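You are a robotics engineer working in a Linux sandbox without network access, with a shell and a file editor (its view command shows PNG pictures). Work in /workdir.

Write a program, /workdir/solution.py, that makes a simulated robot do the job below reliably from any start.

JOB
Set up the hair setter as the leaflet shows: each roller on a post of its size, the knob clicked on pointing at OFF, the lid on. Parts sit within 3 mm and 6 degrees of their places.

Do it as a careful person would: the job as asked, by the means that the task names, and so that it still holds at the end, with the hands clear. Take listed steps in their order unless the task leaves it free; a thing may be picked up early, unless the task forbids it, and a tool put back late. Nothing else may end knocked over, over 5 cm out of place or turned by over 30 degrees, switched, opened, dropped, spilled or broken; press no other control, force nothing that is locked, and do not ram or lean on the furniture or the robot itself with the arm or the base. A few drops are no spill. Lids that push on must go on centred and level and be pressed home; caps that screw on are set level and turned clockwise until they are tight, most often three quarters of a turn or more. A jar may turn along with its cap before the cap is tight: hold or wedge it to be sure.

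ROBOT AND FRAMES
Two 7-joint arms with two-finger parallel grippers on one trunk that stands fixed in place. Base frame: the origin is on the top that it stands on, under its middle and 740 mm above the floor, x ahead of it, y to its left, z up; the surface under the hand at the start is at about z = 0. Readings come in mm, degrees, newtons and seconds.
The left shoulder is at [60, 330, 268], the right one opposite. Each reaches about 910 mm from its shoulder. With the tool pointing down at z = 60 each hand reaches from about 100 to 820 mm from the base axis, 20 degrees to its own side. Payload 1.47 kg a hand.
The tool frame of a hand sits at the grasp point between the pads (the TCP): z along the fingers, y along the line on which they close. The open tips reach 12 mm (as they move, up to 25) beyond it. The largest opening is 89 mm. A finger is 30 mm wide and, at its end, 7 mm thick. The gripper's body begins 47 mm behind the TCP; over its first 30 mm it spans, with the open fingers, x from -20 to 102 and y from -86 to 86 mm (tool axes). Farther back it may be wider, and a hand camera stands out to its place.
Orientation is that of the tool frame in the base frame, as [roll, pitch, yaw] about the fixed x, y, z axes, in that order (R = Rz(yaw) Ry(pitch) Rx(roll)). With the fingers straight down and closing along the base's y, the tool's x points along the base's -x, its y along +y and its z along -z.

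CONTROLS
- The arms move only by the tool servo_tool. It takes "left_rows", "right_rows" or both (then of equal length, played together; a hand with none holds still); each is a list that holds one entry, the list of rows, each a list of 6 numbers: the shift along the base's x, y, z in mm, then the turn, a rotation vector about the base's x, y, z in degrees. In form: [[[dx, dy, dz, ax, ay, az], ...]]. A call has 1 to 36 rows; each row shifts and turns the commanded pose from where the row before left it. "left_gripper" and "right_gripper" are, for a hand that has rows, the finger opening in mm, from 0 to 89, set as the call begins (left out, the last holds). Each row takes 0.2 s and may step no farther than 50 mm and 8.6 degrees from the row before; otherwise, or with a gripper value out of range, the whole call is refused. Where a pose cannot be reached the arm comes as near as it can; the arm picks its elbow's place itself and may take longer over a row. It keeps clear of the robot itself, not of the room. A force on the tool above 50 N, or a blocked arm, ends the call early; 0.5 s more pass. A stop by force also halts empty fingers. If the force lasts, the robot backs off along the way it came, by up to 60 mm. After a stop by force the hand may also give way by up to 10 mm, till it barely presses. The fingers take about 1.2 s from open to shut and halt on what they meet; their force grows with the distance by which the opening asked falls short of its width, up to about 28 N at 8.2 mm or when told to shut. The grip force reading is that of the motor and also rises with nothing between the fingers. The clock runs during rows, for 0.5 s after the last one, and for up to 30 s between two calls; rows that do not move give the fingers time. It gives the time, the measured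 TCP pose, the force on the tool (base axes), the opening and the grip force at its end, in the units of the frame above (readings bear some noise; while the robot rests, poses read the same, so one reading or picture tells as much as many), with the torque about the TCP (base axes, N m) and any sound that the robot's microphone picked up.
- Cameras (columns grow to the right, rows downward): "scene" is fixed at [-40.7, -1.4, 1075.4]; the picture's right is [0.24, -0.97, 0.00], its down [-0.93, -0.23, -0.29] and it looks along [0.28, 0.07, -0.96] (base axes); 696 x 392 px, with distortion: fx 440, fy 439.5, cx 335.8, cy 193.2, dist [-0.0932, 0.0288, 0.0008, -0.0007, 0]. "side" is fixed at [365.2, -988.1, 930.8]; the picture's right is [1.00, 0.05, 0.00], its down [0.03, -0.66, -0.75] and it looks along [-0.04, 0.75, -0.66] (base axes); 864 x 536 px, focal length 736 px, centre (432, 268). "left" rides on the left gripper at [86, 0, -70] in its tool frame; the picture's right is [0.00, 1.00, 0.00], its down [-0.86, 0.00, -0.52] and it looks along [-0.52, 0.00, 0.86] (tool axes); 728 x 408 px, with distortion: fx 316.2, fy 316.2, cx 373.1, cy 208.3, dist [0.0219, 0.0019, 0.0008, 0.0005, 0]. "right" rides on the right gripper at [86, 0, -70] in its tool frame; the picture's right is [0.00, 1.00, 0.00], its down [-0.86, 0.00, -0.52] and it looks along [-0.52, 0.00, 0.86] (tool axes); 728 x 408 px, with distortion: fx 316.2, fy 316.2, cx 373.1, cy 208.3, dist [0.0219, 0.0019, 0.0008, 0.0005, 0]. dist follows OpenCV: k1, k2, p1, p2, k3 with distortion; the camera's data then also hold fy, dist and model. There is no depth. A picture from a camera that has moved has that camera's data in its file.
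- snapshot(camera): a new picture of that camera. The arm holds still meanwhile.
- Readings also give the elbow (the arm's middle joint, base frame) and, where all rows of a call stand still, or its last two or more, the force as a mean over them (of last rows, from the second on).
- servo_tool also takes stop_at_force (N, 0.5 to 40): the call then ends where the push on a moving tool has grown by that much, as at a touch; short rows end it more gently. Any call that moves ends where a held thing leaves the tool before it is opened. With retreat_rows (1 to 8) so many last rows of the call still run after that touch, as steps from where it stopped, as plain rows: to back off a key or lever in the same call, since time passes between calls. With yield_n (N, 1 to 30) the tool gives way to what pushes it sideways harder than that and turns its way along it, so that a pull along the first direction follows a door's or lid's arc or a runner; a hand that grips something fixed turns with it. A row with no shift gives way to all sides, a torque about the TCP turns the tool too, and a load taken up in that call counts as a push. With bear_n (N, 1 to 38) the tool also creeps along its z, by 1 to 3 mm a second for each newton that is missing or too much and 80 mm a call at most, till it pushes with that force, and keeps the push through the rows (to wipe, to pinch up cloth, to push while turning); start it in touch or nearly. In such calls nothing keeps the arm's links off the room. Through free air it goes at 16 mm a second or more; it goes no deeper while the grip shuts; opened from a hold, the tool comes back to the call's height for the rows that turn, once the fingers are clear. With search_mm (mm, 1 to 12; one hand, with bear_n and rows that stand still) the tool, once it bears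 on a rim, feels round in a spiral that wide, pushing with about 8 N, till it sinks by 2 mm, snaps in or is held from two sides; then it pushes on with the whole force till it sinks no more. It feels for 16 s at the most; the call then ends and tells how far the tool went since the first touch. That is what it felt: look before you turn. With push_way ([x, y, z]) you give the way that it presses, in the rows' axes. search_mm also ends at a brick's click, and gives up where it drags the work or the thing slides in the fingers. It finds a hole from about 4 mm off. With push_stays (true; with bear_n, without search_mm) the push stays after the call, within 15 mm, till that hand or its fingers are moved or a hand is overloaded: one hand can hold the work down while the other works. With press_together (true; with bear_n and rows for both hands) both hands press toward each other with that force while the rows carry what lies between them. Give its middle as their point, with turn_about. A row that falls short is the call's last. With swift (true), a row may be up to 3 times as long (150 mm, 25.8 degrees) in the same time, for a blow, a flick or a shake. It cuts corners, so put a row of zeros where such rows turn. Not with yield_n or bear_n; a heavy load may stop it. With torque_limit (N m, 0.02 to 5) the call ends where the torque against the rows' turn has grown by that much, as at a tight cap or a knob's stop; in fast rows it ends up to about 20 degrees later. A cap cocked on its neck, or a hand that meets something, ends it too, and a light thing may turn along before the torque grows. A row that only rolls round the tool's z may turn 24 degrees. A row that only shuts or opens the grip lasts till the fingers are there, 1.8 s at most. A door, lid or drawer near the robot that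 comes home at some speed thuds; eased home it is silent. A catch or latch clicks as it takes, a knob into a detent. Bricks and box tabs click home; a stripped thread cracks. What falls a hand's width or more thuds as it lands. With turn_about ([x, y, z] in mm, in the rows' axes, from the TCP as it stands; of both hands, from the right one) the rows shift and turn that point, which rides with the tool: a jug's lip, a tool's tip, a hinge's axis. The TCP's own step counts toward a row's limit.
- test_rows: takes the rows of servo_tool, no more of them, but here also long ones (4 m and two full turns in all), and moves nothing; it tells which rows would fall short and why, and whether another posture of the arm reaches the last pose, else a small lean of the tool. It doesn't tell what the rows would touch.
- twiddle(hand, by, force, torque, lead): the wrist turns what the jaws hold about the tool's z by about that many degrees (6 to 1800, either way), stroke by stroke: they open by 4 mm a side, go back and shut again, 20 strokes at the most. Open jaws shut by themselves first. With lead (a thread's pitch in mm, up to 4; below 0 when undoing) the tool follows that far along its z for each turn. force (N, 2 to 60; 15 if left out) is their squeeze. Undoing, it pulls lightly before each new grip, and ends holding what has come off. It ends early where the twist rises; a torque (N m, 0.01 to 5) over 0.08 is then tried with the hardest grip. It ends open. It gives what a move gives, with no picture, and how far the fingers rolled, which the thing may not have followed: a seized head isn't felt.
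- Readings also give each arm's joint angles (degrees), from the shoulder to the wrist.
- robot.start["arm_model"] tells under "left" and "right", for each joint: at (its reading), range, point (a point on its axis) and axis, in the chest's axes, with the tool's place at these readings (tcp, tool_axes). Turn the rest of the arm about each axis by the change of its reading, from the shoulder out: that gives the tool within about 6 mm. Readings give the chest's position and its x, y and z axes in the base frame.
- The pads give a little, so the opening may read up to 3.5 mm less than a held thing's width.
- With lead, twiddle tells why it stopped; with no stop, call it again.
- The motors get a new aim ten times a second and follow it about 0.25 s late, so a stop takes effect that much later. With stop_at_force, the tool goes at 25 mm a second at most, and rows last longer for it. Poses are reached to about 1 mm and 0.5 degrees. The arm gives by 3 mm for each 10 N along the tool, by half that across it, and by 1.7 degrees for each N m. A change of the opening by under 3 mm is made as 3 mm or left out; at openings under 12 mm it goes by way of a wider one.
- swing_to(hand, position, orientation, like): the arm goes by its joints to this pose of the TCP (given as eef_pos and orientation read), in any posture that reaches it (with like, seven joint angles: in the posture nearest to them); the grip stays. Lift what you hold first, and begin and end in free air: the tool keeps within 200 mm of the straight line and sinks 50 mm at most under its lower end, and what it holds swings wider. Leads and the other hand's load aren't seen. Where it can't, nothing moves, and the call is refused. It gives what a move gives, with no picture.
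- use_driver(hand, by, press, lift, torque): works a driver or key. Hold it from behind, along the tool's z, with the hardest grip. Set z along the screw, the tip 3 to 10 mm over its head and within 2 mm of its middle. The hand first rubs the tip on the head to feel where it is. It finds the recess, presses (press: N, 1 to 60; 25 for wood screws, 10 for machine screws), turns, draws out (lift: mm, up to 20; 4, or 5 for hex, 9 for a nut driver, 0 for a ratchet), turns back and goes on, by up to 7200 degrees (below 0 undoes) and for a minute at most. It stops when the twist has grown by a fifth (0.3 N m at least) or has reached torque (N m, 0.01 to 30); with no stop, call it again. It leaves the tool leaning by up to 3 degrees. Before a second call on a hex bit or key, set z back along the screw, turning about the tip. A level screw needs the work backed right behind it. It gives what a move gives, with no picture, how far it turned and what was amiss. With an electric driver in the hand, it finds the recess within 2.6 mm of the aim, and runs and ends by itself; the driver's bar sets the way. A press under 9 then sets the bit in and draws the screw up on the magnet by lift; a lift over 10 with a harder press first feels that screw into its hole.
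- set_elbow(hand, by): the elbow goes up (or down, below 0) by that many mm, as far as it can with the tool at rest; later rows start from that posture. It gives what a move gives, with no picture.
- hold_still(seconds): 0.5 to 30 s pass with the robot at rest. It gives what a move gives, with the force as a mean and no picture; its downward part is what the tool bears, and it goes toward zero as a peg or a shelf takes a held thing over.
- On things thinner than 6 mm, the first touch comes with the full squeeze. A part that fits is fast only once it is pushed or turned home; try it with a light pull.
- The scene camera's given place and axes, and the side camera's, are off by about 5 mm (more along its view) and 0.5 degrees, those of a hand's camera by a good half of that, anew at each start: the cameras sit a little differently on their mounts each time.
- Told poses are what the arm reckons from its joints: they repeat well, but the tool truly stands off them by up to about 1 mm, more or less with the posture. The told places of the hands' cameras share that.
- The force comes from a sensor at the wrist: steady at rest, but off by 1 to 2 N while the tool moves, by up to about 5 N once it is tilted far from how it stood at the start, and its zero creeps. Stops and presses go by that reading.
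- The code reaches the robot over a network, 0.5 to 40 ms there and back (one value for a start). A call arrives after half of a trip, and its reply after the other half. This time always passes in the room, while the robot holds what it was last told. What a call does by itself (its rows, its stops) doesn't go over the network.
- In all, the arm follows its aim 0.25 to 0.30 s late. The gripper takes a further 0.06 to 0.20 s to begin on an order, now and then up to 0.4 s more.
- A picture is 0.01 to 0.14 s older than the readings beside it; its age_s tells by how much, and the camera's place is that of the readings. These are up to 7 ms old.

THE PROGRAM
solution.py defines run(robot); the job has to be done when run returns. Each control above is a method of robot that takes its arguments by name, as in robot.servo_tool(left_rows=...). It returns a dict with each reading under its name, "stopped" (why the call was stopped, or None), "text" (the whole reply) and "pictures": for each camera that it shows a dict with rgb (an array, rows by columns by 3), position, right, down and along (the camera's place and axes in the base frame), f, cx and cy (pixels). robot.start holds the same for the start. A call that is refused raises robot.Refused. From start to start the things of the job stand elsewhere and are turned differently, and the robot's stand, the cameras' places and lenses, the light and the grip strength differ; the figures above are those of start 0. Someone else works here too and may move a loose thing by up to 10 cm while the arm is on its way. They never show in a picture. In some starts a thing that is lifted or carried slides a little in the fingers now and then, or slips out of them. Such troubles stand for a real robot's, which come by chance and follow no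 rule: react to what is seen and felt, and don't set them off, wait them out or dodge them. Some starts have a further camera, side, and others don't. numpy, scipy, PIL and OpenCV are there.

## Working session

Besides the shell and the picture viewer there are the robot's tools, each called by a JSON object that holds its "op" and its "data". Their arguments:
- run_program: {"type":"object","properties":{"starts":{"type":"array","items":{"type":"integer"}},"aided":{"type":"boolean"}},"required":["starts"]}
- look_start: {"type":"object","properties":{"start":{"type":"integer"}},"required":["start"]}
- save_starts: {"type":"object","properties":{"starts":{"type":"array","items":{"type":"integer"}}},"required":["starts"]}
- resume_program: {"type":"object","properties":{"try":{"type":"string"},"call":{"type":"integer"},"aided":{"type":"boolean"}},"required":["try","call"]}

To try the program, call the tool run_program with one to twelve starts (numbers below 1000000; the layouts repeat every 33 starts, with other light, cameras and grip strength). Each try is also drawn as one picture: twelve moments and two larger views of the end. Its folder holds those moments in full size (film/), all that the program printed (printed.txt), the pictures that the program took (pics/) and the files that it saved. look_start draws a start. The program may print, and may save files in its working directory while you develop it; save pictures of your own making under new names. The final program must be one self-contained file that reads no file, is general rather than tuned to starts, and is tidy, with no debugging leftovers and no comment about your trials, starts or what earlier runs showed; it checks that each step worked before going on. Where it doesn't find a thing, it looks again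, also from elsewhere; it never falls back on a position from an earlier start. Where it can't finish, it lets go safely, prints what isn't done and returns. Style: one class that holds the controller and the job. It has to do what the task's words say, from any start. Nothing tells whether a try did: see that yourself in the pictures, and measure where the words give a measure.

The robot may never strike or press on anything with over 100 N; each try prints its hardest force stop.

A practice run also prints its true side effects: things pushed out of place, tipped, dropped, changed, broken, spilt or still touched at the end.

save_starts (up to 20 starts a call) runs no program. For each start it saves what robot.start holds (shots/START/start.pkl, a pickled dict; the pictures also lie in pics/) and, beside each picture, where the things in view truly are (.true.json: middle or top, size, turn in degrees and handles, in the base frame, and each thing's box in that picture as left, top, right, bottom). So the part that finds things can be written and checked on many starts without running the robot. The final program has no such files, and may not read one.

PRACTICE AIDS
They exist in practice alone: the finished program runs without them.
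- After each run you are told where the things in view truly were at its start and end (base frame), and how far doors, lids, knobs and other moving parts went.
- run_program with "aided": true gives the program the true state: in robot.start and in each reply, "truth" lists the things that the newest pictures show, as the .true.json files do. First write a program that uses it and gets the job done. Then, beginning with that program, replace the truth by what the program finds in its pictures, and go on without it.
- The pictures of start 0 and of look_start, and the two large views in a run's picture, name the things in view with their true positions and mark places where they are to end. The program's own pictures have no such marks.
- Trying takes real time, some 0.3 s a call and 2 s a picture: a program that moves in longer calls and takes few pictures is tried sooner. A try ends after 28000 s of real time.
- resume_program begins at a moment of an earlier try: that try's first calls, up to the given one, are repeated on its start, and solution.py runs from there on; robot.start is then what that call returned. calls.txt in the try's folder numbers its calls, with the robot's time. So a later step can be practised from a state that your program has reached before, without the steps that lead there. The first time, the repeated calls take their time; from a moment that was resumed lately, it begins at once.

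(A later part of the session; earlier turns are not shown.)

```bash
cd /workdir; cat src/f_job.py
```

```text
# ---------------------------------------------------------------- the job

CAMERA_IN_TOOL = make_pose([85.5, 0, -70.5], rot('y', -31) @ rot('z', 90))
LOOKOUTS = ((300, 250), (300, -250), (400, 90), (400, -90), (280, 480), (280, -480))
UNKNOWN_ROOM = [solid(np.eye(4), (0, 900), (-900, 900), (0, 110)), solid(np.eye(4), (520, 900), (-900, 900), (0, 280))]
NAMES = {'knob': 'knob', 'holder': 'clip holder', 'lid': 'lid', **{kind: kind + ' roller' for kind in ROLLERS}}


class HairSetterJob:
    """Holds what is known of the table, moves the arms and works through the leaflet."""

    def __init__(self, robot):
        self.robot, self.state = robot, robot.start
        self.tool_in_camera = {hand: np.linalg.inv(camera_pose(robot.start['pictures'][hand])) @ self.tool(hand)
                               for hand in HANDS}
        self.mounts, self.tones = {}, {}
        self.room, self.table, self.setter = UNKNOWN_ROOM, None, None
        self.things, self.load, self.clicked = [], None, False
        self.way, self.shunned, self.attempts = None, [], 0

    # ------------------------------------------------------------ readings and moves

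    def call(self, control, **arguments):
        """Uses a control, keeps its readings, listens for the knob's click and tells why it was stopped, if it was."""
        self.state = getattr(self.robot, control)(**arguments)
        self.clicked |= any(line.startswith('heard') and 'snap' in line for line in self.state['text'].splitlines())
        load = self.load
        if load and not self.grips(load.hand, load.width):
            self.load = None
            raise RuntimeError(f'the {NAMES[load.kind]} has left the fingers')
        return self.state['stopped']

    def tool(self, hand):
        axes = Rotation.from_euler('xyz', self.state[hand + '_orientation'], degrees=True).as_matrix()
        return make_pose(self.state[hand + '_eef_pos'], axes)

    def joints(self, hand):
        return np.array(self.state[hand + '_joint angles']) * joint_signs(hand)

    def opening(self, hand):
        return self.state[hand + '_opening']

    def grips(self, hand, width):
        return abs(self.opening(hand) - width + 1) < 4

    def rows(self, hand, goals):
        rows = []
        for start, goal in zip([self.tool(hand), *goals], goals):
            step = step_between(start, goal)
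            count = int(max(length(step[:3]) / 35, length(step[3:]) / 8)) + 1
            rows += [(step / count).tolist()] * count
        return rows

    def move(self, hand, goals, rest=0, opening=None, **limits):
        """Goes in straight lines through the tool poses, then rests for so many rows. Only limits may stop it."""
        arguments = {hand + '_rows': [self.rows(hand, goals) + [[0.] * 6] * rest]}
        if opening is not None:
            arguments[hand + '_gripper'] = float(opening)
        if self.call('servo_tool', **arguments, **limits) and not limits:
            raise RuntimeError('a move was stopped')

    def set_fingers(self, hand, opening):
        if abs(self.opening(hand) - opening) > 1:
            self.move(hand, [], rest=2, opening=opening)

    def swing(self, hand, joints):
        """Swings the arm straight to a posture. Tells whether the robot agreed to."""
        if swing_time(self.joints(hand), joints) < .01:
            return True
        tool = link_poses(hand, joints)[7]
        angles = Rotation.from_matrix(tool[:3, :3]).as_euler('xyz', degrees=True)
        try:
            stopped = self.call('swing_to', hand=hand, position=tool[:3, 3].tolist(), orientation=angles.tolist(),
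                                like=(joints * joint_signs(hand)).tolist())
        except self.robot.Refused:
            return False
        if stopped:
            raise RuntimeError('the arm was stopped on its way')
        return True

    def travel(self, hand, goal):
        """Brings the arm to a posture, round all that is known. Tells whether there was a way."""
        spheres = hand_spheres(self.opening(hand))
        if self.load and self.load.hand == hand:
            outline = carry(self.load.held, thing_outline(self.load.kind))
            spheres = np.r_[spheres, np.c_[outline, np.ones(len(outline))]]
        for variant, margins in product(range(2), ((40, 22), (22, 16))):
            legs = route(self.space(hand), spheres, goal, margins, variant)
            if legs and all(self.swing(hand, joints) for joints in legs):
                return True
        return False

    def park(self, hand):
        return swing_time(self.joints(hand), PARKED) < .1 or self.travel(hand, PARKED)

    def hover(self, way, opening=None):
        """Brings the hand to the upper end of a way, with the other arm parked."""
        self.way = way
        self.park(other_hand(way.hand))
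        if opening is not None:
            self.set_fingers(way.hand, opening)
        if not self.travel(way.hand, way.joints):
            raise RuntimeError('the arm has no free way')
        self.move(way.hand, way.path[[TOP]], rest=1)

    def adopt(self, path, opening, but=None):
        """Makes a corrected path that of the present way, if the hand has room on it and the arm reaches."""
        hand = self.way.hand
        space = self.space(hand, but)
        trail, kept_up = follow(hand, space.joints[None], path[::-1])
        if not (kept_up.all() and np.min(arm_gaps(space, link_poses(hand, trail))) > 4
                and sphere_gaps(path, hand_spheres(opening), space.solids + TRUNK).min() > -.5):
            return False
        verdict = self.robot.test_rows(**{hand + '_rows': [self.rows(hand, path[[TOP, CORNER, GOAL]])]})
        if 'fall short' in verdict['text']:
            self.shunned.append(self.way)
            return False
        self.way.path = path
        return True

    def back_off(self):
        """Goes up along what is left of the present way."""
        if self.way:
            height = self.tool(self.way.hand)[2, 3]
            above = [pose for pose in self.way.path[[NEAR, CORNER, TOP]] if pose[2, 3] > height + 8]
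            if above:
                self.move(self.way.hand, above, rest=1)

    # ------------------------------------------------------------ what stands where

    def thing_solids(self, but=None):
        return [body for thing in self.things if thing is not but for body in thing_solids(thing)]

    def screens(self, but=None):
        """The setter and all things except that one."""
        return ([] if self.setter is None else setter_solids(self.setter)) + self.thing_solids(but)

    def space(self, hand, but=None, other_parked=False):
        """What planning needs to know for one arm."""
        other = other_hand(hand)
        links = link_poses(other, PARKED if other_parked else self.joints(other))
        middles, radii = body_spheres(other, links)
        fingers = carry(links[7], [[0, 30, -15], [0, -30, -15]])
        shunned = [way for way in self.shunned if way.hand == hand]
        return Record(hand=hand, joints=self.joints(hand), solids=SURFACE + self.room + self.screens(but),
                      other_arm=(np.r_[middles, fingers], np.r_[radii, 45, 45]),
                      toll=3 * swing_time(self.joints(other), PARKED) + 5 * len(shunned), shunned=shunned)

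    def spaces(self, but=None):
        return [self.space(hand, but, other_parked=True) for hand in HANDS]

    def neighbours(self, thing, reach):
        """The things within reach of a thing, the nearest first."""
        def apart(other):
            return length(middle_of(other)[:2] - middle_of(thing)[:2])
        return sorted((other for other in self.things if other is not thing and apart(other) < reach), key=apart)

    def has_fallen(self, thing):
        """Whether a thing stands neither on the table nor at a place of its kind."""
        at_place = any(length((self.setter @ place - thing.pose)[:2, 3]) < 9 for place in places(thing.kind))
        return lean_of(thing.pose) > 25 or thing.pose[2, 3] > 20 and not at_place

    def home(self, kind, place):
        return levelled(self.setter @ places(kind)[place])

    def open_places(self, kind):
        taken = {thing.place for thing in self.things if thing.kind == kind}
        return [place for place in range(PARTS[kind].count) if place not in taken]

    def targets(self, kind):
        return [self.home(kind, place) for place in self.open_places(kind)]

    def resting_poses(self, thing, lean):
        """Poses, upright or lying, on free parts of the table; none of them is much like the thing's present one."""
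        points = ground((180, 520), (-640, 641), 20, 25).reshape(-1, 3)
        size = np.hypot(*LID_HALF) if thing.kind == 'lid' else 35
        room = distance(points, self.room + self.screens(thing) + TRUNK, size + 110) - size
        differs = (length((points - thing.pose[:3, 3])[:, :2]) > 70) | (abs(lean - lean_of(thing.pose)) > 25)
        free = (room > 8) & on_top(self.table, points, size + 60) & differs
        worth, chosen = room - .12 * length(points - [340, 0, 25]), []
        while free.any() and len(chosen) < 5:
            chosen.append(points[free][worth[free].argmax()])
            free &= length(points - chosen[-1]) > 150
        return [leaning_pose(thing.kind, point[:2], lean, yaw)
                for point in chosen for yaw in (YAWS[::6] if lean else [0])]

    # ------------------------------------------------------------ looking

    def look(self, hand):
        """A picture of the hand's camera, in which the arms and their load are hidden."""
        view = make_view(self.robot.snapshot(camera=hand)['pictures'][hand])
        view.tool, view.opening = view.pose @ self.tool_in_camera[hand], self.opening(hand)
        view.pose = view.pose @ self.mounts.get(hand, np.eye(4))
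        for arm in HANDS:
            spheres = hand_spheres(self.opening(arm))
            hide_spheres(view, arm_spheres(arm, link_poses(arm, self.joints(arm))), ARM_SPHERES[:, 4] + 8)
            hide_spheres(view, carry(self.tool(arm), spheres[:, :3]), spheres[:, 3] + (1.5 if arm == hand else 10))
        if self.load:
            pose = self.tool(self.load.hand) @ self.load.held
            view = without(view, thing_solids(Record(kind=self.load.kind, pose=pose))[:1], 2)
        if hand not in self.tones:
            self.tones[hand] = table_tone(view)
        sort_colours(view, self.tones[hand])
        return view

    def look_down(self, x, y):
        """Two pictures from high over a point, with the fingers open and nearly shut; none if there is no way."""
        hand, camera = HANDS[y < 0], make_pose([x, y, 620], rot('z', 90) @ DOWN)
        if self.load and self.load.hand == hand:
            return [self.look(hand)]
        options = postures(hand, camera @ np.linalg.inv(CAMERA_IN_TOOL))[0][:2]
        if not any(self.travel(hand, joints) for joints in options):
            if self.load or not (self.park(other_hand(hand)) and any(self.travel(hand, joints) for joints in options)):
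                return []
        views = []
        for opening in (89, 16):
            self.move(hand, [], rest=2, opening=opening)
            views.append(self.look(hand))
        if hand not in self.mounts:
            self.calibrate(hand, views)
        return views

    def calibrate(self, hand, views):
        """Finds how the camera truly sits on its mount, from where it sees the fingers."""
        told, bare = views[0].pose, [unmasked(view) for view in views]
        guesses = [search_level(bare, shifted(told, UP * z), finger_shape, [], 11, 0) for z in range(-12, 13, 3)]
        fit = best_fit(fit_shape(bare, guess, finger_shape, [], (6, 6, 6, .2, .2, .4)) for guess in guesses)
        self.mounts[hand] = np.linalg.inv(fit.pose) @ told
        for view in views:
            view.pose = view.pose @ self.mounts[hand]

    def survey(self):
        """Looks the table over, from more and more places while something is missing."""
        views = []
        for number, lookout in enumerate(LOOKOUTS):
            fresh = self.look_down(*lookout)
            views += [without(view, TRUNK[:-1], 4) for view in fresh]
            if number and fresh and self.take_stock(views):
                return
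        if self.setter is None:
            raise RuntimeError('the setter is not to be seen')

    def take_stock(self, views):
        """Finds the room, the setter and the things. Tells whether all are there."""
        if self.load:
            return self.locate_setter(views)
        if self.setter is None:
            self.table = find_table(views)
        leaflet = find_leaflet(views, self.table)
        views = [without(view, leaflet, 0) for view in views]
        if not self.locate_setter(views):
            return False
        self.room = wall_solids(self.table) + (leaflet or UNKNOWN_ROOM[1:])
        self.things = [thing for thing in self.things if thing.place is not None and not self.has_gone(views, thing)]
        found = find_things(views, self.table, self.screens(), self.missing())
        unsure = [thing for thing in found if self.doubts(thing)]
        self.things += [thing for thing in found if not self.doubts(thing)]
        unsure = [thing for thing in unsure if not self.examine(thing.kind, thing.pose[:3, 3])]
        for kind in ORDER:
            while self.missing()[kind] and self.find_stray(views, kind):
                pass
        for thing in unsure:
            if self.missing()[thing.kind] and distance(carry(thing.pose, [10 * UP]), self.thing_solids())[0] > 8:
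                self.things.append(thing)
        return leaflet and not any(self.missing().values())

    def doubts(self, thing):
        """Whether, after a setback, a thing that seems to stand needs a closer look."""
        if not self.shunned or thing.kind == 'lid' and thing.sure:
            return False
        squat_and_next = thing.kind not in ROLLERS and thing.kind in self.steps_left()[:1]
        tried = any(length((way.path[GOAL] - thing.pose)[:2, 3]) < 25 for way in self.shunned)
        return squat_and_next or tried or not thing.sure

    def find_stray(self, views, kind):
        """Looks for a thing that doesn't stand on the table: at its places, then anywhere. Tells if it found one."""
        known = self.screens() if PARTS[kind].colour == 'brown' else self.thing_solids()
        rest = [without(view, known, 4) for view in views]
        for pose in self.targets(kind):
            if shows_at(rest if kind in ROLLERS else views, kind, pose):
                self.things.append(Record(kind=kind, pose=pose, place=None))
                return True
        spots = [colour_spot(rest, kind, self.table)] + [self.home(kind, 0)[:3, 3]] * bool(self.shunned)
        return any(self.examine(kind, spot) for spot in spots if spot is not None)

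    def examine(self, kind, spot):
        """Adds the round thing of this kind that is near a spot, however it lies. Tells whether there is one."""
        if kind == 'lid':
            return False
        views = self.look_round(spot)
< truncated lines 291-301 >
...ark(other_hand(hand))
        self.set_fingers(hand, 89)
        tools = make_pose([*spot[:2], 185], rot('z', YAWS[::2]) @ DOWN) @ make_pose([90 - .7 * spot[2], 0, 0])
        options = [(yaw, joints) for yaw, tool in zip(YAWS[::2], tools) for joints in postures(hand, tool)[0][:1]]
        views = []
        while options and len(views) < 3:
            options.sort(key=lambda option: swing_time(self.joints(hand), option[1]))
            yaw, joints = options.pop(0)
            if self.travel(hand, joints):
                views.append(self.look(hand))
                options = [option for option in options if abs(wrap(option[0] - yaw, 180)) > 45]
        return views

    def missing(self):
        return {kind: PARTS[kind].count - sum(thing.kind == kind for thing in self.things) for kind in ORDER}

    def has_gone(self, views, thing):
        """Whether the views show that a roller or the holder is no longer where it was."""
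        bare = thing.place is None or any(other.kind == 'lid' and other.pose[2, 3] < 20 for other in self.things)
        share = colour_share(views, thing.kind, thing.pose, self.screens(thing) + TRUNK)
        return PARTS[thing.kind].colour != 'brown' and bare and share is not None and share < .1

    def locate_setter(self, views):
        guesses = [find_setter(views, self.table)] + ([] if self.setter is None else [self.setter])
        return any(self.fit_setter(view, guess) for guess in guesses
                   for view in sorted(views, key=lambda view: length((view.pose - guess)[:3, 3])))

    def fit_setter(self, view, guess, share=CLEAR):
        """Corrects the setter's pose, and those of the things on it. Tells whether it stands near the guess."""
        def screens(pose):
            placed = [Record(kind=thing.kind, pose=pose @ places(thing.kind)[thing.place])
                      for thing in self.things if thing.place is not None and thing.kind != 'lid']
            return setter_solids(pose)[1:] + [body for thing in placed for body in thing_solids(thing)]
        guess = make_pose(guess[:3, 3] * [1, 1, 0], rot('z', yaw_of(guess)))
        shape = setter_shape if set(self.steps_left()) - {'lid'} else filled_setter_shape
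        guess = search_level([view], guess, shape, screens(guess), 9, 3)
        fit = fit_shape([view], guess, shape, screens(guess), (2, 2, 1, .3, .3, 1))
        if not is_sound(fit, share) or fit.doubt[:2].max() > 1:
            return False
        self.setter = fit.pose
        for thing in self.things:
            if thing.place is not None:
                thing.pose = self.home(thing.kind, thing.place)
        return True

    def inspect(self, hand, thing):
        """Corrects the poses of a loose thing and its neighbours."""
        view = self.look(hand)
        fit = fit_either_way([view], thing.kind, thing.pose, self.screens(thing) + TRUNK)
        if not is_sound(fit):
            raise RuntimeError(f'a {NAMES[thing.kind]} is not where it was')
        thing.pose = fit.pose
        for other in [other for other in self.neighbours(thing, 230) if other.place is None]:
            fit = fit_thing([view], other.kind, other.pose, self.screens(other) + TRUNK)
            if is_sound(fit, .75) and fit.doubt[:2].max() < .5:
                other.pose = fit.pose
            elif self.has_gone([view], other) and not self.shunned:
                raise RuntimeError(f'a {NAMES[other.kind]} is not where it was')

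    def align(self, hand, share):
        """Corrects the poses of the setter and of the load in the fingers."""
        view = self.look(hand)
        fit = fit_held(view, self.load.kind, self.load.held)
        if is_sound(fit):
            self.load.held = np.linalg.inv(view.tool) @ fit.pose
        if not self.fit_setter(view, self.setter, share):
            raise RuntimeError('the setter is not where it was')

    def confirm(self, hand, thing):
        """Checks that a thing sits at its place. If not, it counts as loose again."""
        view = self.look(hand)
        if not self.fit_setter(view, self.setter, VEILED):
            raise RuntimeError('the setter is not where it was')
        fit = fit_thing([view], thing.kind, thing.pose, self.screens(thing)[1:], (2, 2, 3, 1, 1, 4))
        off = step_between(thing.pose, fit.pose)
        # Sideways, height, lean and turn. The round holder's turn is judged less strictly with each attempt.
        limits = {'lid': (2.5, 3, 1.6, 3), 'knob': (2.5, 4, 4, 3.5),
                  'holder': (3.5, 6, 4, 2.5 + self.attempts)}.get(thing.kind, (3.5, 6, 4, 181))
        if is_sound(fit) and all(length(part) < limit for part, limit in zip(np.split(off, (2, 3, 5)), limits)):
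            return True
        thing.pose, thing.place = fit.pose if is_sound(fit) else thing.pose, None
        return False

    # ------------------------------------------------------------ taking and putting

    def detours(self, things):
        """Plans that leave one of the things better placed: upright, or lying where it can be stood up, or free."""
        in_the_way = [other for thing in things for other in self.neighbours(thing, 110)
                      if other.place is None or other.kind != 'knob' and self.has_fallen(thing)]
        for thing in things + in_the_way:
            spaces, upright, lean = self.spaces(thing), self.resting_poses(thing, 0), lean_of(thing.pose)

            def standing_up(stage):
                return plan_transfer(spaces, stage, end_grips(stage), upright, 1)
            if lean < 115:
                yield standing_up(thing)
            grip_sets = [*end_grips(thing)] * (lean >= 115) + [*side_grips(thing)] * (30 < lean < 150)
            lying = self.resting_poses(thing, 90)
            while plan := plan_transfer(spaces, thing, grip_sets, lying, 1):
                if standing_up(Record(kind=thing.kind, pose=plan.target)):
                    yield plan
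                lying = [pose for pose in lying if pose is not plan.target]

    def choose(self, kind):
        """Plans which thing to take, and how. Also tells whether it goes straight home."""
        plan = next(filter(None, self.detours([thing for thing in self.things if self.has_fallen(thing)])), None)
        if plan:
            return plan, False
        loose = [thing for thing in self.things if thing.kind == kind and thing.place is None]
        if not loose:
            raise RuntimeError(f'a {NAMES[kind]} is not to be seen')
        standing = [thing for thing in loose if not self.has_fallen(thing)]
        plan = cheapest(plan_transfer(self.spaces(thing), thing, end_grips(thing), self.targets(kind),
                                      PARTS[kind].period) for thing in standing)
        if plan:
            return plan, True
        plan = next(filter(None, self.detours(standing)), None)
        if plan:
            return plan, False
        raise RuntimeError(f'there is no way to bring a {NAMES[kind]} home')

    def fetch(self, kind):
        """Takes the thing that is next, and lifts it."""
        for _ in range(4):
            plan, direct = self.choose(kind)
            thing, way, hand, wide = plan.thing, plan.way, plan.way.hand, plan.opening
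            planned, path = thing.pose, way.path
            self.hover(way, wide)
            self.inspect(hand, thing)
            if (length(step_between(planned, thing.pose)[3:]) < 10
                    and self.adopt(axis_change(planned, thing.pose) @ path, wide, thing)):
                break
        else:
            raise RuntimeError(f'the fingers have no room round a {NAMES[thing.kind]}')
        self.move(hand, way.path[[TOP, CORNER, NEAR]], rest=1)
        self.inspect(hand, thing)
        if thing.pose[:3, 2] @ planned[:3, 2] < .9:
            raise RuntimeError(f'a {NAMES[thing.kind]} lies the other way round')
        way.path = axis_change(planned, thing.pose) @ path
        self.move(hand, way.path[[NEAR, GOAL]], stop_at_force=4)
        if length((self.tool(hand) - way.path[GOAL])[:3, 3]) > 3:
            raise RuntimeError('the fingers have met something')
        self.set_fingers(hand, plan.width - 10)
        if not self.grips(hand, plan.width):
            self.set_fingers(hand, wide)
            raise RuntimeError(f'the fingers have missed the {NAMES[thing.kind]}')
        into_tool = np.linalg.inv(self.tool(hand))
        centred = shifted(into_tool @ thing.pose, [0, -(into_tool @ way.path[GOAL])[1, 3], 0])
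        self.load = Record(hand=hand, kind=thing.kind, width=plan.width, held=centred, pose=thing.pose,
                           detour=[] if direct else [plan.target])
        self.things = [other for other in self.things if other is not thing]
        self.back_off()

    def let_go(self, pose, place=None):
        """Opens the fingers round the load, which has this pose, and goes up."""
        load, self.load = self.load, None
        self.things.append(Record(kind=load.kind, pose=pose, place=place))
        self.set_fingers(load.hand, load.width + TIGHT_PLAY)
        self.back_off()

    def deliver(self):
        """Brings the load home. Tells whether it sits there."""
        hand, kind = self.load.hand, self.load.kind
        part = PARTS[kind]
        near = part.entry - part.seat + 20
        self.clicked &= kind != 'knob'
        for attempt in range(4):
            plan = plan_put(self.space(hand), self.load, self.targets(kind), part.period)
            if not plan:
                break
            place = self.open_places(kind)[plan.index]

            def goal():
                return self.home(kind, place) @ plan.turn @ np.linalg.inv(self.load.held)
            self.hover(plan.way)
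            self.align(hand, CLEAR)
            if not self.adopt(way_out(goal(), plan.way.path[TOP, 2, 3], False), self.load.width + TIGHT_PLAY):
                continue
            self.move(hand, [plan.way.path[TOP], shifted(goal(), UP * near)], rest=1)
            self.align(hand, VEILED)
            seated = self.seat(hand, goal(), near, feel=attempt > 0)
            plan.way.path = way_out(self.tool(hand), plan.way.path[TOP, 2, 3], False)
            if seated:
                self.let_go(self.home(kind, place), place)
                return self.confirm(hand, self.things[-1])
            self.back_off()
        self.set_down()
        return False

    def seat(self, hand, goal, near, feel):
        """Lowers the load into its place: till it touches, then yielding, then feeling round. Tells if it is in."""
        part = PARTS[self.load.kind]
        half_way = (part.entry - part.seat) / 2

        def short():
            return self.tool(hand)[2, 3] - goal[2, 3]
        self.move(hand, [shifted(goal, UP * (near - 6)), shifted(goal, UP * -4)], stop_at_force=5)
        if short() > 1.5:
            self.move(hand, [shifted(self.tool(hand), UP * (-4 - short()))], stop_at_force=9, yield_n=2)
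        if short() > half_way and feel:
            self.move(hand, [], rest=5, bear_n=10, search_mm=5, push_way=[0, 0, -1])
        return short() < half_way

    def set_down(self):
        """Puts the load on a free part of the table, or else back where it was."""
        load = self.load
        for targets in (load.detour, self.resting_poses(load, 0), [load.pose]):
            plan = plan_put(self.space(load.hand), load, targets, 1)
            if plan:
                self.hover(plan.way)
                if not self.adopt(plan.way.path, load.width + TIGHT_PLAY):
                    continue
                self.move(load.hand, [plan.way.path[NEAR]])
                self.move(load.hand, [shifted(plan.way.path[GOAL], UP * -5)], stop_at_force=3)
                self.let_go(unrolled(targets[plan.index] @ plan.turn))
                return
        raise RuntimeError(f'there is no room to set the {NAMES[load.kind]} down')

    def click_knob(self):
        """Presses the knob home with the shut fingers, once it is seen to point at OFF. Tells whether it clicked."""
        knob = next(thing for thing in self.things if thing.kind == 'knob')
        plan = plan_press(self.spaces(knob), knob.pose)
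        if not plan:
            raise RuntimeError('no hand reaches the knob')
        way, hand, local_path = plan.way, plan.way.hand, np.linalg.inv(knob.pose) @ plan.way.path
        self.hover(way, PEEP_OPENING)
        self.move(hand, [way.path[NEAR]], rest=1)
        if self.confirm(hand, knob):
            way.path = knob.pose @ local_path
            self.set_fingers(hand, 0)
            self.move(hand, [way.path[NEAR - 1], shifted(way.path[GOAL], UP * -4)], stop_at_force=4)
            for force in (22, 38):
                if not self.clicked:
                    self.move(hand, [], rest=12, bear_n=force, yield_n=3, push_way=[0, 0, -1])
            if not self.clicked:
                self.move(hand, [shifted(self.tool(hand), UP * -3)], rest=4, stop_at_force=10)
        self.back_off()
        return self.clicked

    # ------------------------------------------------------------ the leaflet

    def steps_left(self):
        return [kind for kind in ORDER if self.open_places(kind) or kind == 'knob' and not self.clicked]

    def step(self):
        """Does what comes next. Tells whether that brought the job on."""
        if not self.load:
            kind = self.steps_left()[0]
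            if not self.open_places(kind):
                return self.click_knob()
            self.fetch(kind)
        if self.load.detour:
            self.set_down()
            return False
        return self.deliver()

    def work(self):
        for hand in HANDS:
            self.move(hand, [shifted(self.tool(hand), UP * (420 - self.tool(hand)[2, 3]))])
        surveyed = False
        for _ in range(80):
            if not self.steps_left() or self.attempts > 15:
                break
            self.attempts += 1
            try:
                if not surveyed:
                    self.back_off()
                    self.way = None
                    self.survey()
                    surveyed = not self.load
                if self.step():
                    self.attempts, self.shunned = 0, []
            except (RuntimeError, self.robot.Refused) as trouble:
                print(f'Looking again: {trouble}.')
                surveyed = False
                self.shunned += [self.way] if self.way else []
        self.finish()

    def finish(self):
        """Leaves the hands empty and clear, and tells what isn't done."""
        try:
            self.back_off()
            if self.load:
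                self.set_down()
            for hand in HANDS:
                self.park(hand)
        except (RuntimeError, self.robot.Refused) as trouble:
            print(f'The hands are not clear: {trouble}.')
        for kind in self.steps_left():
            count = len(self.open_places(kind))
            print('Not done:', f'{count} x {NAMES[kind]} not in place.' if count else 'the knob has not clicked.')


def run(robot):
    HairSetterJob(robot).work()
```

```bash
cd /workdir; cat src/b_things.py src/d_fit.py
```

```text
# ---------------------------------------------------------------- the hair setter's build

DECK, RIM, RING_TOP, SHAFT_TOP, POST_TOP = 42., 49., 51., 54., 92.
BODY_LOW, BODY_HIGH, ROUNDING = (-103.5, -86., 3.), (178.5, 86., DECK), 8.
PLATE_HALF, RIM_HALF, WALL = (91.9, 67.9), (99.6, 75.7), 2.4
POST_COLUMNS = (-69., -23., 23., 69.)
SHAFT, DIAL_RADIUS = (139., -40.), 23.
RING, RING_RADII = (139., 40.), (25.7, 29.)
LID_HALF, LID_TOP = (97., 73.), 71.7
ROLLERS = ('large', 'medium', 'small')
ORDER = ROLLERS + ('knob', 'holder', 'lid')

# radius and height: of the round part that is gripped; depth: how far the finger tips go below its top;
# seat, entry: heights of its underside when it is home, and where it first meets its place;
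# period: the turn after which it looks the same (a roller does after any).
PARTS = {
    'large': Record(count=4, colour='purple', radius=16., height=62., depth=20, seat=DECK, entry=POST_TOP,
                    period=1, row=44., post=9.5, post_flat=7.2),
    'medium': Record(count=4, colour='pink', radius=13., height=62., depth=20, seat=DECK, entry=POST_TOP,
                     period=1, row=-3., post=7., post_flat=4.9),
    'small': Record(count=4, colour='teal', radius=10.5, height=62., depth=20, seat=DECK, entry=POST_TOP,
                    period=1, row=-45., post=5., post_flat=2.6),
    'knob': Record(count=1, colour='brown', radius=15., height=18., depth=13, seat=DECK + 2, entry=SHAFT_TOP,
                   period=360),
    'holder': Record(count=1, colour='yellow', radius=25., height=42., depth=20, seat=DECK, entry=RING_TOP, period=360),
    'lid': Record(count=1, colour='brown', radius=14., height=95., depth=18, seat=DECK, entry=RIM, period=180)}

# Bright stripes that tell how a thing is turned, the knob's pointer and the tops of the clips: their height, their
# width, and x, y and direction of each.
STRIPES = {'knob': (18.3, 3.5, [(8, 0, 0)]),
           'holder': (40, 1.7, [(-.6, -14.7, 14), (2.2, -10.8, -14), (-2.6, -7, 16), (-1.8, -3.4, -13), (2.2, -.1, 12),
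                                (-2, 3.6, -11), (-2, 7, 11), (2.4, 10.8, -7), (-1, 14.3, 6)])}


def places(kind):
    """Where things of this kind belong, in the setter's frame. The knob's x axis is its pointer."""
    part = PARTS[kind]
    if kind in ROLLERS:
        return [make_pose([x, part.row, part.seat]) for x in POST_COLUMNS]
    middle = {'knob': SHAFT, 'holder': RING, 'lid': (0, 0)}[kind]
    return [make_pose([*middle, part.seat], rot('z', 90 if kind == 'knob' else 0))]


def middle_of(thing):
    return carry(thing.pose, [UP * PARTS[thing.kind].height / 2])[0]


def flipped(kind):
    """The pose, in a thing's own frame, at which it fills the same room with its ends swapped."""
    return make_pose(UP * PARTS[kind].height, DOWN)


def leaning_pose(kind, middle, lean, yaw):
    """The pose of a thing that leans so far toward the yaw. If its middle has no z, it rests on the table."""
    part = PARTS[kind]
    middle = [*middle, part.radius if lean == 90 else part.height / 2][:3]
    return make_pose(middle, rot('z', yaw) @ rot('y', lean)) @ make_pose(-UP * part.height / 2)


def setter_solids(pose):
    x, y = RIM_HALF
    solids = [solid(pose, (-96, 173), (-78, 78), (0, DECK), 8), solid(pose, *SHAFT, (0, SHAFT_TOP), 3),
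              solid(pose, *RING, (0, RING_TOP - 2), RING_RADII[1])]
    solids += [solid(pose, (s * x, s * (x + 3))[::s], (-y - 3, y + 3), (0, RIM)) for s in (1, -1)]
    solids += [solid(pose, (-x, x), (s * y, s * (y + 3))[::s], (0, RIM)) for s in (1, -1)]
    return solids + [solid(pose, column, PARTS[kind].row, (0, POST_TOP - 1), PARTS[kind].post)
                     for kind in ROLLERS for column in POST_COLUMNS]


def plate_solid(pose):
    """The brown plate with its posts."""
    return solid(pose, (-PLATE_HALF[0], PLATE_HALF[0]), (-PLATE_HALF[1], PLATE_HALF[1]), (DECK, POST_TOP))


def thing_solids(thing):
    part = PARTS[thing.kind]
    solids = [solid(thing.pose, 0, 0, (0, part.height), part.radius)]
    if thing.kind == 'lid':
        solids.append(solid(thing.pose, (-LID_HALF[0], LID_HALF[0]), (-LID_HALF[1], LID_HALF[1]), (0, LID_TOP)))
    return solids


def finger_solids(tool, opening):
    tip, half = tip_reach(opening) - 1, opening / 2
    return [solid(tool, (-x, x), (s * (half + .5), s * (half + y))[::s], (tip - 55, tip - z))
            for s in (1, -1) for x, y, z in ((16, 7.5, 0), (9, 14.5, 10))]


def thing_outline(kind):
    part = PARTS[kind]
    if kind == 'lid':
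        return np.concatenate([rectangle(*LID_HALF, z, 16, 0)[0] for z in (0, LID_TOP / 2, LID_TOP)])
    return np.concatenate([circle(part.radius, z, 10) for z in (0, part.height / 2, part.height)])


def rectangle(half_x, half_y, z, spacing, inset=3):
    """Points along a rectangle's sides, and their outward normals."""
    points, normals = [], []
    for turn, (out, along) in zip((0, 90, 180, 270), ((half_x, half_y), (half_y, half_x)) * 2):
        run = np.linspace(inset - along, along - inset, int(2 * along / spacing) + 1)
        points.append(np.stack([np.full_like(run, out), run, np.full_like(run, z)], 1) @ rot('z', turn).T)
        normals.append(np.tile(rot('z', turn)[:, 0], (len(run), 1)))
    return np.concatenate(points), np.concatenate(normals)


def leaflet_solids(pose):
    """The leaflet's frame lies in the middle of its lower edge, with x toward its back."""
    return [solid(pose @ make_pose([-8, 0, 0], rot('y', 29)), (0, 50), (-222, 222), (0, 318)),
            solid(pose, (120, 200), (-222, 222), (0, 220))]


def wall_solids(table):
    """Walls stand behind the table and to its left."""
    depth, width, _ = table.half
    return [solid(table.pose, (depth, depth + 200), (-2000, 2000), (0, 1500)),
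            solid(table.pose, (-2000, 2000), (width + 40, width + 200), (0, 1500))]


# ---------------------------------------------------------------- fitting shapes to edges
#
# An edge point is a row of twelve numbers: its place, the way along the edge, the way out of the shape, and the
# weights of a view's three channels whose sum drops by about 1 on that way out. A shape is a function that gives
# edge points, in its own frame, for a view and for the place of that view's eye.

ANY_CHANGE = (0, 0, 0)
CLEAR, VEILED = .6, .45   # shares of edge points that have to fit: in a clear view, and in shadow or through the lid
RESTING, ANYHOW = (2, 2, .05, .05, .05, 4), (5, 5, 5, 10, 10, 10)


def edge_points(points, along, out, contrast):
    return np.concatenate(np.broadcast_arrays(points, along, out, np.array(contrast, float)), -1)


def line_edges(start, end, spacing, out, contrast):
    start, end = np.array(start, float), np.array(end, float)
    return edge_points(np.linspace(start, end, int(length(end - start) / spacing) + 2), end - start, out, contrast)


def ring_edges(radius, z, count, contrast, x=0., y=0.):
    out = circle(1, 0, count)
    return edge_points(circle(radius, z, count, x, y), np.cross(UP, out), out, contrast)


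def frame_edges(half_x, half_y, z, spacing, contrast):
    points, out = rectangle(half_x, half_y, z, spacing)
    return edge_points(points, np.cross(UP, out), out, contrast)


def grazing_normals(eye, radius):
    """A circle's two normals at which the lines of sight from the eye graze it."""
    aside = np.arccos(min(1, radius / max(length(eye), 1e-6)))
    angles = np.arctan2(eye[1], eye[0]) + np.array([aside, -aside])
    return np.stack([np.cos(angles), np.sin(angles)], 1) if aside > .3 else []


def cylinder_edges(eye, radius, low, high, contrast, spacing=3.):
    """The outline of an upright cylinder as the eye sees it."""
    found = []
    for z, end_shows in ((low, eye[2] < low), (high, eye[2] > high)):
        ring = ring_edges(radius, z, int(2 * np.pi * radius / spacing), contrast)
        found.append(ring[(ring[:, 6:8] @ eye[:2] > radius) != end_shows])
    for x, y in grazing_normals(eye[:2], radius):
        found.append(line_edges((radius * x, radius * y, low + 1), (radius * x, radius * y, high - 1), 1.5 * spacing,
                                (x, y, 0), contrast))
    return np.concatenate(found)


def box_edges(eye, low, high, rounding, contrast, spacing=6.):
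    """The outline of a box with rounded edges as the eye sees it."""
    corners = np.array([low, high], float) + [[rounding], [-rounding]]
    found = []
    for axis, first, second in product(range(3), (0, 1), (0, 1)):
        across = [(axis + 1) % 3, (axis + 2) % 3]
        corner = corners[(first, second), across]
        for normal in grazing_normals(eye[across] - corner, rounding):
            if (normal * [first - .5, second - .5] >= 0).all():
                ends, out = corners + [[3], [-3]], np.zeros(3)
                ends[:, across], out[across] = corner + rounding * normal, normal
                found.append(line_edges(*ends, spacing, out, contrast))
    return np.concatenate(found)


def in_sight(view, points, solids):
    """Whether no solid stands between the points and the camera."""
    ray = points[:, None] + unit(view.pose[:3, 3] - points)[:, None] * np.geomspace(4, 150, 26)[:, None]
    return (distance(ray, solids, 5) > np.linspace(0, 2, 26)).all(1)


def edge_responses(view, pose, shape, screens, reach):
    """Looks across each edge point of a shape in steps of half a pixel, up to the reach in pixels.

    Gives the drop at each step, and by how many pixels a shift and turn of the pose moves each point."""
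    edges = shape(view, carry(np.linalg.inv(pose), [view.pose[:3, 3]])[0])
    edges = edges[in_sight(view, carry(pose, edges[:, :3]), screens)]
    if not len(edges):
        return np.zeros((0, 4 * reach + 1)), np.zeros((0, 6))
    sight = (carry(pose, edges[:, :3]) - view.pose[:3, 3]) @ pose[:3, :3]
    normal = unit(np.cross(edges[:, 3:6], sight))
    normal *= np.sign((normal * edges[:, 6:9]).sum(1))[:, None]
    pixel = length(sight)[:, None] / view.lens[0, 0]
    steps = np.arange(-reach - 1, reach + 1.1, .5)[:, None]
    pixels = project(view, carry(pose, edges[:, None, :3] + (normal * pixel)[:, None] * steps))
    values, free = sample(view.channels, pixels), sample(view.free, pixels) > .99
    change, weights = values[:, :-4] - values[:, 4:], edges[:, None, 9:]
    drops = np.where(weights.any(-1), (change * weights).sum(-1), length(change * (8, 8, 3)) - .12)
    drops *= free[:, :-4] & free[:, 4:]
    shown = free[:, 2 * reach:2 * reach + 5].all(1)
    motion = np.stack([normal, np.radians(np.cross(edges[:, :3], normal))], 1) @ pose[:3, :3].T
    return drops[shown], (motion.reshape(-1, 6) / pixel)[shown]


def all_responses(views, pose, shape, screens, reach):
    return map(np.concatenate, zip(*[edge_responses(view, pose, shape, screens, reach) for view in views]))


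def search_level(views, pose, shape, screens, shift, turn):
    """The pose, within a level shift and a turn about the vertical, whose edges fit best."""
    reach = 36
    drops, motion = all_responses(views, pose, shape, screens, reach)
    if not len(drops):
        return pose
    scores = cv2.blur(np.tanh(2 * drops).astype(np.float32), (3, 1))
    shifts = np.arange(-shift, shift + .1, 1.)
    steps = np.array(list(product(shifts, shifts, [0], [0], [0], np.arange(-turn, turn + .1, .5))))
    columns = np.clip(np.rint(2 * (steps @ motion.T + reach)).astype(int), 0, 4 * reach)
    return nudged(pose, steps[scores[np.arange(len(scores)), columns].sum(1).argmax()])


def fit_shape(views, guess, shape, screens, spread):
    """Fits a shape's pose to the edges near it. The spread tells how far the guess may be off in its six ways.

    Gives the pose, the share and the count of edge points that fit, the merit (that count less the others), and the
    doubt in each of the six ways."""
    total, firmness = np.zeros(6), np.diag(1 / np.square(spread))
    for tolerance in (3, 2, 1.4, 1, .8):
        reach = int(2 * tolerance + 2)
        drops, motion = all_responses(views, nudged(guess, total), shape, screens, reach)
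        before, here, after = drops[:, :-2], drops[:, 1:-1], drops[:, 2:]
        offsets = np.arange(.5 - reach, reach, .5) + (after - before) / np.maximum(2 * here - before - after, 1e-6) / 4
        strength = np.tanh(2 * here) * ((here >= before) & (here > after) & (here > .15))
        step, rows = np.zeros(6), np.arange(len(drops))
        for _ in range(4):
            trust = strength / (1 + ((offsets - (motion @ step)[:, None]) / (1.5 * tolerance)) ** 2) ** 2
            best = trust.argmax(1)
            weighted = motion * trust[rows, best][:, None]
            normal = weighted.T @ motion + firmness
            step = np.linalg.solve(normal, weighted.T @ offsets[rows, best] - firmness @ total)
        total += step
    fits = (np.abs(offsets[rows, best] - motion @ step) < 1.2) & (strength[rows, best] > 0)
    return Record(pose=nudged(guess, total), share=fits.sum() / max(len(fits), 1), count=fits.sum(),
                  merit=2 * fits.sum() - len(fits), doubt=np.sqrt(np.linalg.inv(normal).diagonal()))


def setter_shape(_, eye):
    """The edges of the setter's body, plate, rim, ring, dial dots and post tops."""
    dark, bright = (0, 0, -5), (0, 0, 5)
    found = [frame_edges(*PLATE_HALF, DECK, 3, dark), box_edges(eye, BODY_LOW, BODY_HIGH, ROUNDING, (10, 0, 0)),
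             ring_edges(RING_RADII[0], RING_TOP, 30, dark, *RING), frame_edges(*RIM_HALF, RIM, 9, dark),
             ring_edges(RING_RADII[1], RING_TOP, 30, bright, *RING),
             frame_edges(*np.add(RIM_HALF, WALL), RIM, 9, bright)]
    for k, (x, y, _) in enumerate(np.roll(circle(DIAL_RADIUS, 0, 8, *SHAFT)[::-1], 2, 0)[:7]):
        found.append(ring_edges(1.1 + .1 * k, DECK + .4, 8, dark, x, y))
    for kind, column in product(ROLLERS, POST_COLUMNS):
        ring = ring_edges(PARTS[kind].post_flat, POST_TOP, 12, (-4, 8, 2), column, PARTS[kind].row)
        found.append(ring[(ring[:, 6:9] * unit(eye - ring[:, :3])).sum(1) < -.25])
    return np.concatenate(found)


def filled_setter_shape(view, eye):
    """Adds the dots on the rollers' tops, which show well through the lid."""
    dots = [ring_edges(3, DECK + PARTS[kind].height + .3, 16, (0, 0, 4), column, PARTS[kind].row)
            for kind, column in product(ROLLERS, POST_COLUMNS)]
    return np.concatenate([setter_shape(view, eye), *dots])


def finger_shape(view, _):
    """The fingers' outline, in the frame of the hand's camera as it is told."""
    dark = (0, 0, -3)
    lines = [((15, 3, -1.1), (15, 6, -1.1), .5, (1, 0, 1)), ((16, 7, -2), (16, 7, -14), 1.3, (0, 1, 0)),
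             ((-14.6, .1, -6), (-14.6, .1, -26), 1.5, (0, -1, 0)), ((-10, .1, -.9), (10, .1, -.9), 1.9, (0, -1, 1)),
             ((8, 13.9, -16), (8, 13.9, -26), 1.3, (0, 1, 0))]
    one = np.concatenate([line_edges(*line, dark) for line in lines])
    one[:, 1:3] += view.opening / 2, tip_reach(view.opening)
    both = np.concatenate([one, one * ([1, -1, 1] * 3 + [1, 1, 1])])
    tool = np.linalg.inv(view.pose) @ view.tool
    return edge_points(carry(tool, both[:, :3]), both[:, 3:6] @ tool[:3, :3].T, both[:, 6:9] @ tool[:3, :3].T, dark)


def thing_shape(kind, pose):
    """The outline of a thing in about this pose, and the marks on its top."""
    part, on_table = PARTS[kind], pose[2, 3] < 5
    hue = np.r_[6 * unit(np.array(HUES[part.colour])), 0]
    radius, top = part.radius - {'knob': .6, 'holder': .1, 'lid': 1.2}.get(kind, .25), part.height - .2

    def shape(view, eye):
        outline = cylinder_edges(eye, radius, 1 if kind == 'holder' else 0, top, hue, 2.)
        brim = ring_edges(radius, top, 30, hue / 2 + (0, 0, 4))
        near = brim[:, 6:8] @ eye[:2] > radius
        marks = []
        if kind in ROLLERS:
            outline[outline[:, 5] != 0, :2] *= 1 - .5 / radius
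            marks = [ring_edges(3, top + .3, 20, (0, 0, 2) - hue / 2), brim[near & (lean_of(pose) < 30)]]
        elif kind == 'holder':
            marks = [ring_edges(22, top, 40, (0, 0, -4))]
        elif kind == 'knob':
            outline[:, 9:] = np.where(outline[:, 2:3] < top, (4, 0, -3), (10, 0, -1))
            marks = [line_edges((2, y, top + .7), (13, y, top + .7), 1, (0, y, 0), (0, 0, 3)) for y in (1.6, -1.6)]
        else:
            box = box_edges(eye, (-LID_HALF[0], -LID_HALF[1], -.5), (*LID_HALF, LID_TOP), 1.5, (14, 4, -3), 4.)
            foot = ring_edges(14.2, LID_TOP + .7, 40, (6, 0, -2))
            outline = np.concatenate([box[on_table | (box[:, 2] > LID_TOP - 3)],
                                      foot[foot[:, 6:8] @ unit(eye[:2]) > .3],
                                      ring_edges(radius, top, 30, (6, 0, -1))[~near]])
        if part.colour == 'brown' and not on_table:
            beside = project(view, carry(pose, outline[:, :3] + 8 * outline[:, 6:9]))
            outline[sample(view.colours['table'], beside) < .5, 9:] = ANY_CHANGE
        return np.concatenate([outline] + (marks if eye[2] > top + 25 else []))
    return shape


def turned_to_mark(views, kind, pose):
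    """Turns a knob's or holder's pose till its stripes lie on bright ones in the views."""
    if kind not in STRIPES:
        return pose
    z, width, stripes = STRIPES[kind]
    patch = [(x, y, 0) for y in (-width, 0, width) for x in range(-4, 5)]
    points = np.concatenate([carry(make_pose([x, y, z], rot('z', way)), patch) for x, y, way in stripes])
    poses, total = pose @ make_pose(axes=rot('z', np.arange(360))), np.zeros(360)
    for view in [view for view in views if (np.linalg.inv(pose) @ view.pose)[2, 3] > z]:
        pixels = project(view, carry(poses, points)).reshape(360, -1, 3, 9, 2)
        light = sample(view.channels, pixels)[..., 2]
        total += ((light[:, :, 1] - light[:, :, ::2].max(2)) * sample(view.free, pixels).min(2)).sum((1, 2))
    return poses[total.argmax()]


def fit_thing(views, kind, guess, screens, spread=RESTING):
    """Fits a thing near where it is thought to be."""
    shape = thing_shape(kind, guess)
    guess = turned_to_mark(views, kind, search_level(views, guess, shape, screens, 9, 3 * (kind == 'lid')))
    fit = fit_shape(views, guess, shape, screens, spread)
    fit.pose = unrolled(turned_to_mark(views, kind, fit.pose) if kind == 'holder' else fit.pose)
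    return fit


def best_fit(fits):
    return max(fits, key=lambda fit: fit.merit)


def dot_light(views, kind, pose):
    """How much brighter the middle of a roller's top shows than its brim. Its other end has a dark bore there."""
    part, total = PARTS[kind], 0
    rings = carry(pose, [circle(radius, part.height, 12) for radius in (1.5, part.radius - 2.5)])
    for view in [view for view in views if unit(view.pose[:3, 3] - rings[0, 0]) @ pose[:3, 2] > .15]:
        pixels = project(view, rings)
        middle, brim = np.median(sample(view.layers, pixels)[..., 2], 1)
        total += (middle - brim) * sample(view.free, pixels).min()
    return total


def fit_either_way(views, kind, guess, screens, spread=RESTING):
    """Fits a thing, with its ends swapped if its marks clearly say so."""
    fit = fit_thing(views, kind, guess, screens, spread)
    if kind == 'lid':
        return fit
    other = fit_thing(views, kind, fit.pose @ flipped(kind), screens, spread)
    if kind in ROLLERS:
        return other if dot_light(views, kind, other.pose) > dot_light(views, kind, fit.pose) + .15 else fit
    return other if other.merit > fit.merit + 10 else fit


def fit_fallen(views, kind, spot, screens):
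    """Fits a thing at a spot: as resting on the table in any way, or else as leaning anyhow."""
    def best(middle, stances, spread):
        fits = [fit_thing(views, kind, leaning_pose(kind, middle, *stance), screens, spread) for stance in stances]
        possible = [fit for fit in fits if distance(carry(fit.pose, thing_outline(kind)), screens + SURFACE).min() > -5]
        return fit_either_way(views, kind, best_fit(possible or fits).pose, screens, spread)
    fit = best(spot[:2], [(0, 0), (180, 0)] + [(90, yaw) for yaw in range(0, 360, 15)], RESTING)
    if is_sound(fit, .8):
        return fit
    free = best(spot, [(lean, yaw) for lean in range(0, 181, 18)
                       for yaw in np.linspace(0, 360, int(20 * np.sin(np.radians(lean))) + 2)[1:]], ANYHOW)
    return free if free.merit > fit.merit + .2 * free.count else fit


def fit_held(view, kind, held):
    """Fits a thing in the fingers, also where it has slid in them."""
    shape, screens = thing_shape(kind, view.tool @ held), finger_solids(view.tool, view.opening)
    views = [without(unmasked(view), screens, 2)]
    fit = fit_shape(views, view.tool @ held, shape, screens, (.4, .4, .4, .3, .3, 2))
    if fit.share < .78:
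        pad = view.tool @ make_pose([0, 0, tip_reach(view.opening) - PAD])
        guesses = [pad @ make_pose([x, 0, z], rot('y', turn)) @ np.linalg.inv(pad) @ view.tool @ held
                   for x, z, turn in product((0, -4, 4), (0, -4, 4, 8, 12), (0, -4, 4, -9, 9))]
        slid = max((fit_shape(views, guess, shape, screens, (2, 2, 2, 2, 2, 3)) for guess in guesses),
                   key=lambda other: other.share)
        fit = slid if slid.share > fit.share + .12 else fit
    if kind == 'holder':
        turned = turned_to_mark(views, kind, fit.pose)
        fit.pose = turned if length(step_between(fit.pose, turned)) < 9 else fit.pose
    return fit


def is_sound(fit, share=CLEAR):
    return fit.share > share and fit.count > 25


def colour_share(views, kind, pose, screens):
    """How much of a thing's top shows its colour; None where it isn't in view."""
    part = PARTS[kind]
    points = carry(pose, circle(part.radius - (1.5 if kind == 'holder' else 5), part.height, 16))
    shown = seen = 0
    for view in views:
        pixels = project(view, points)
        free = sample(view.free, pixels) * in_sight(view, points, screens)
        shown += sample(view.colours[part.colour], pixels) @ free
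        seen += free.sum()
    return shown / seen if seen > 7 else None


def shows_at(views, kind, pose):
    return ((colour_share(views, kind, pose, []) or 0) > .6
            and any(is_sound(fit_thing([view], kind, pose, []), .75) for view in views))


def find_things(views, table, screens, counts):
    """Finds up to so many upright things of each kind on the table. Each is sure if its edges bear it out."""
    things, rest = [], [without(view, screens, 3) for view in views]
    for kind in ROLLERS + ('holder', 'lid', 'knob'):
        candidates = counts[kind] * (5 if kind == 'knob' else 1)
        poses = find_standing(views if kind in ROLLERS else rest, kind, table, screens, candidates)
        if len(poses) > counts[kind]:
            poses.sort(key=lambda pose: -best_fit(fit_thing([view], kind, pose, screens) for view in views).merit)
        found = [Record(kind=kind, pose=pose, place=None) for pose in poses[:counts[kind]]]
        for thing in found if kind == 'lid' else []:
            thing.pose = best_fit(fit_shape(views, pose, thing_shape(kind, pose), screens, (4, 4, .05, .05, .05, 4))
                                  for pose in thing.pose @ make_pose(axes=rot('z', np.arange(0, 180, 6)))).pose
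        rest = [without(view, [body for thing in found for body in thing_solids(thing)], 4) for view in rest]
        things += found
    for thing in things:
        others = [body for other in things if other is not thing for body in thing_solids(other)]
        fits = [fit_thing([view], thing.kind, thing.pose, screens + others) for view in views]
        thing.sure = sum(fit.merit for fit in fits) >= .5 * sum(fit.count for fit in fits)
        if is_sound(best_fit(fits)):
            thing.pose = best_fit(fits).pose
    return things
```

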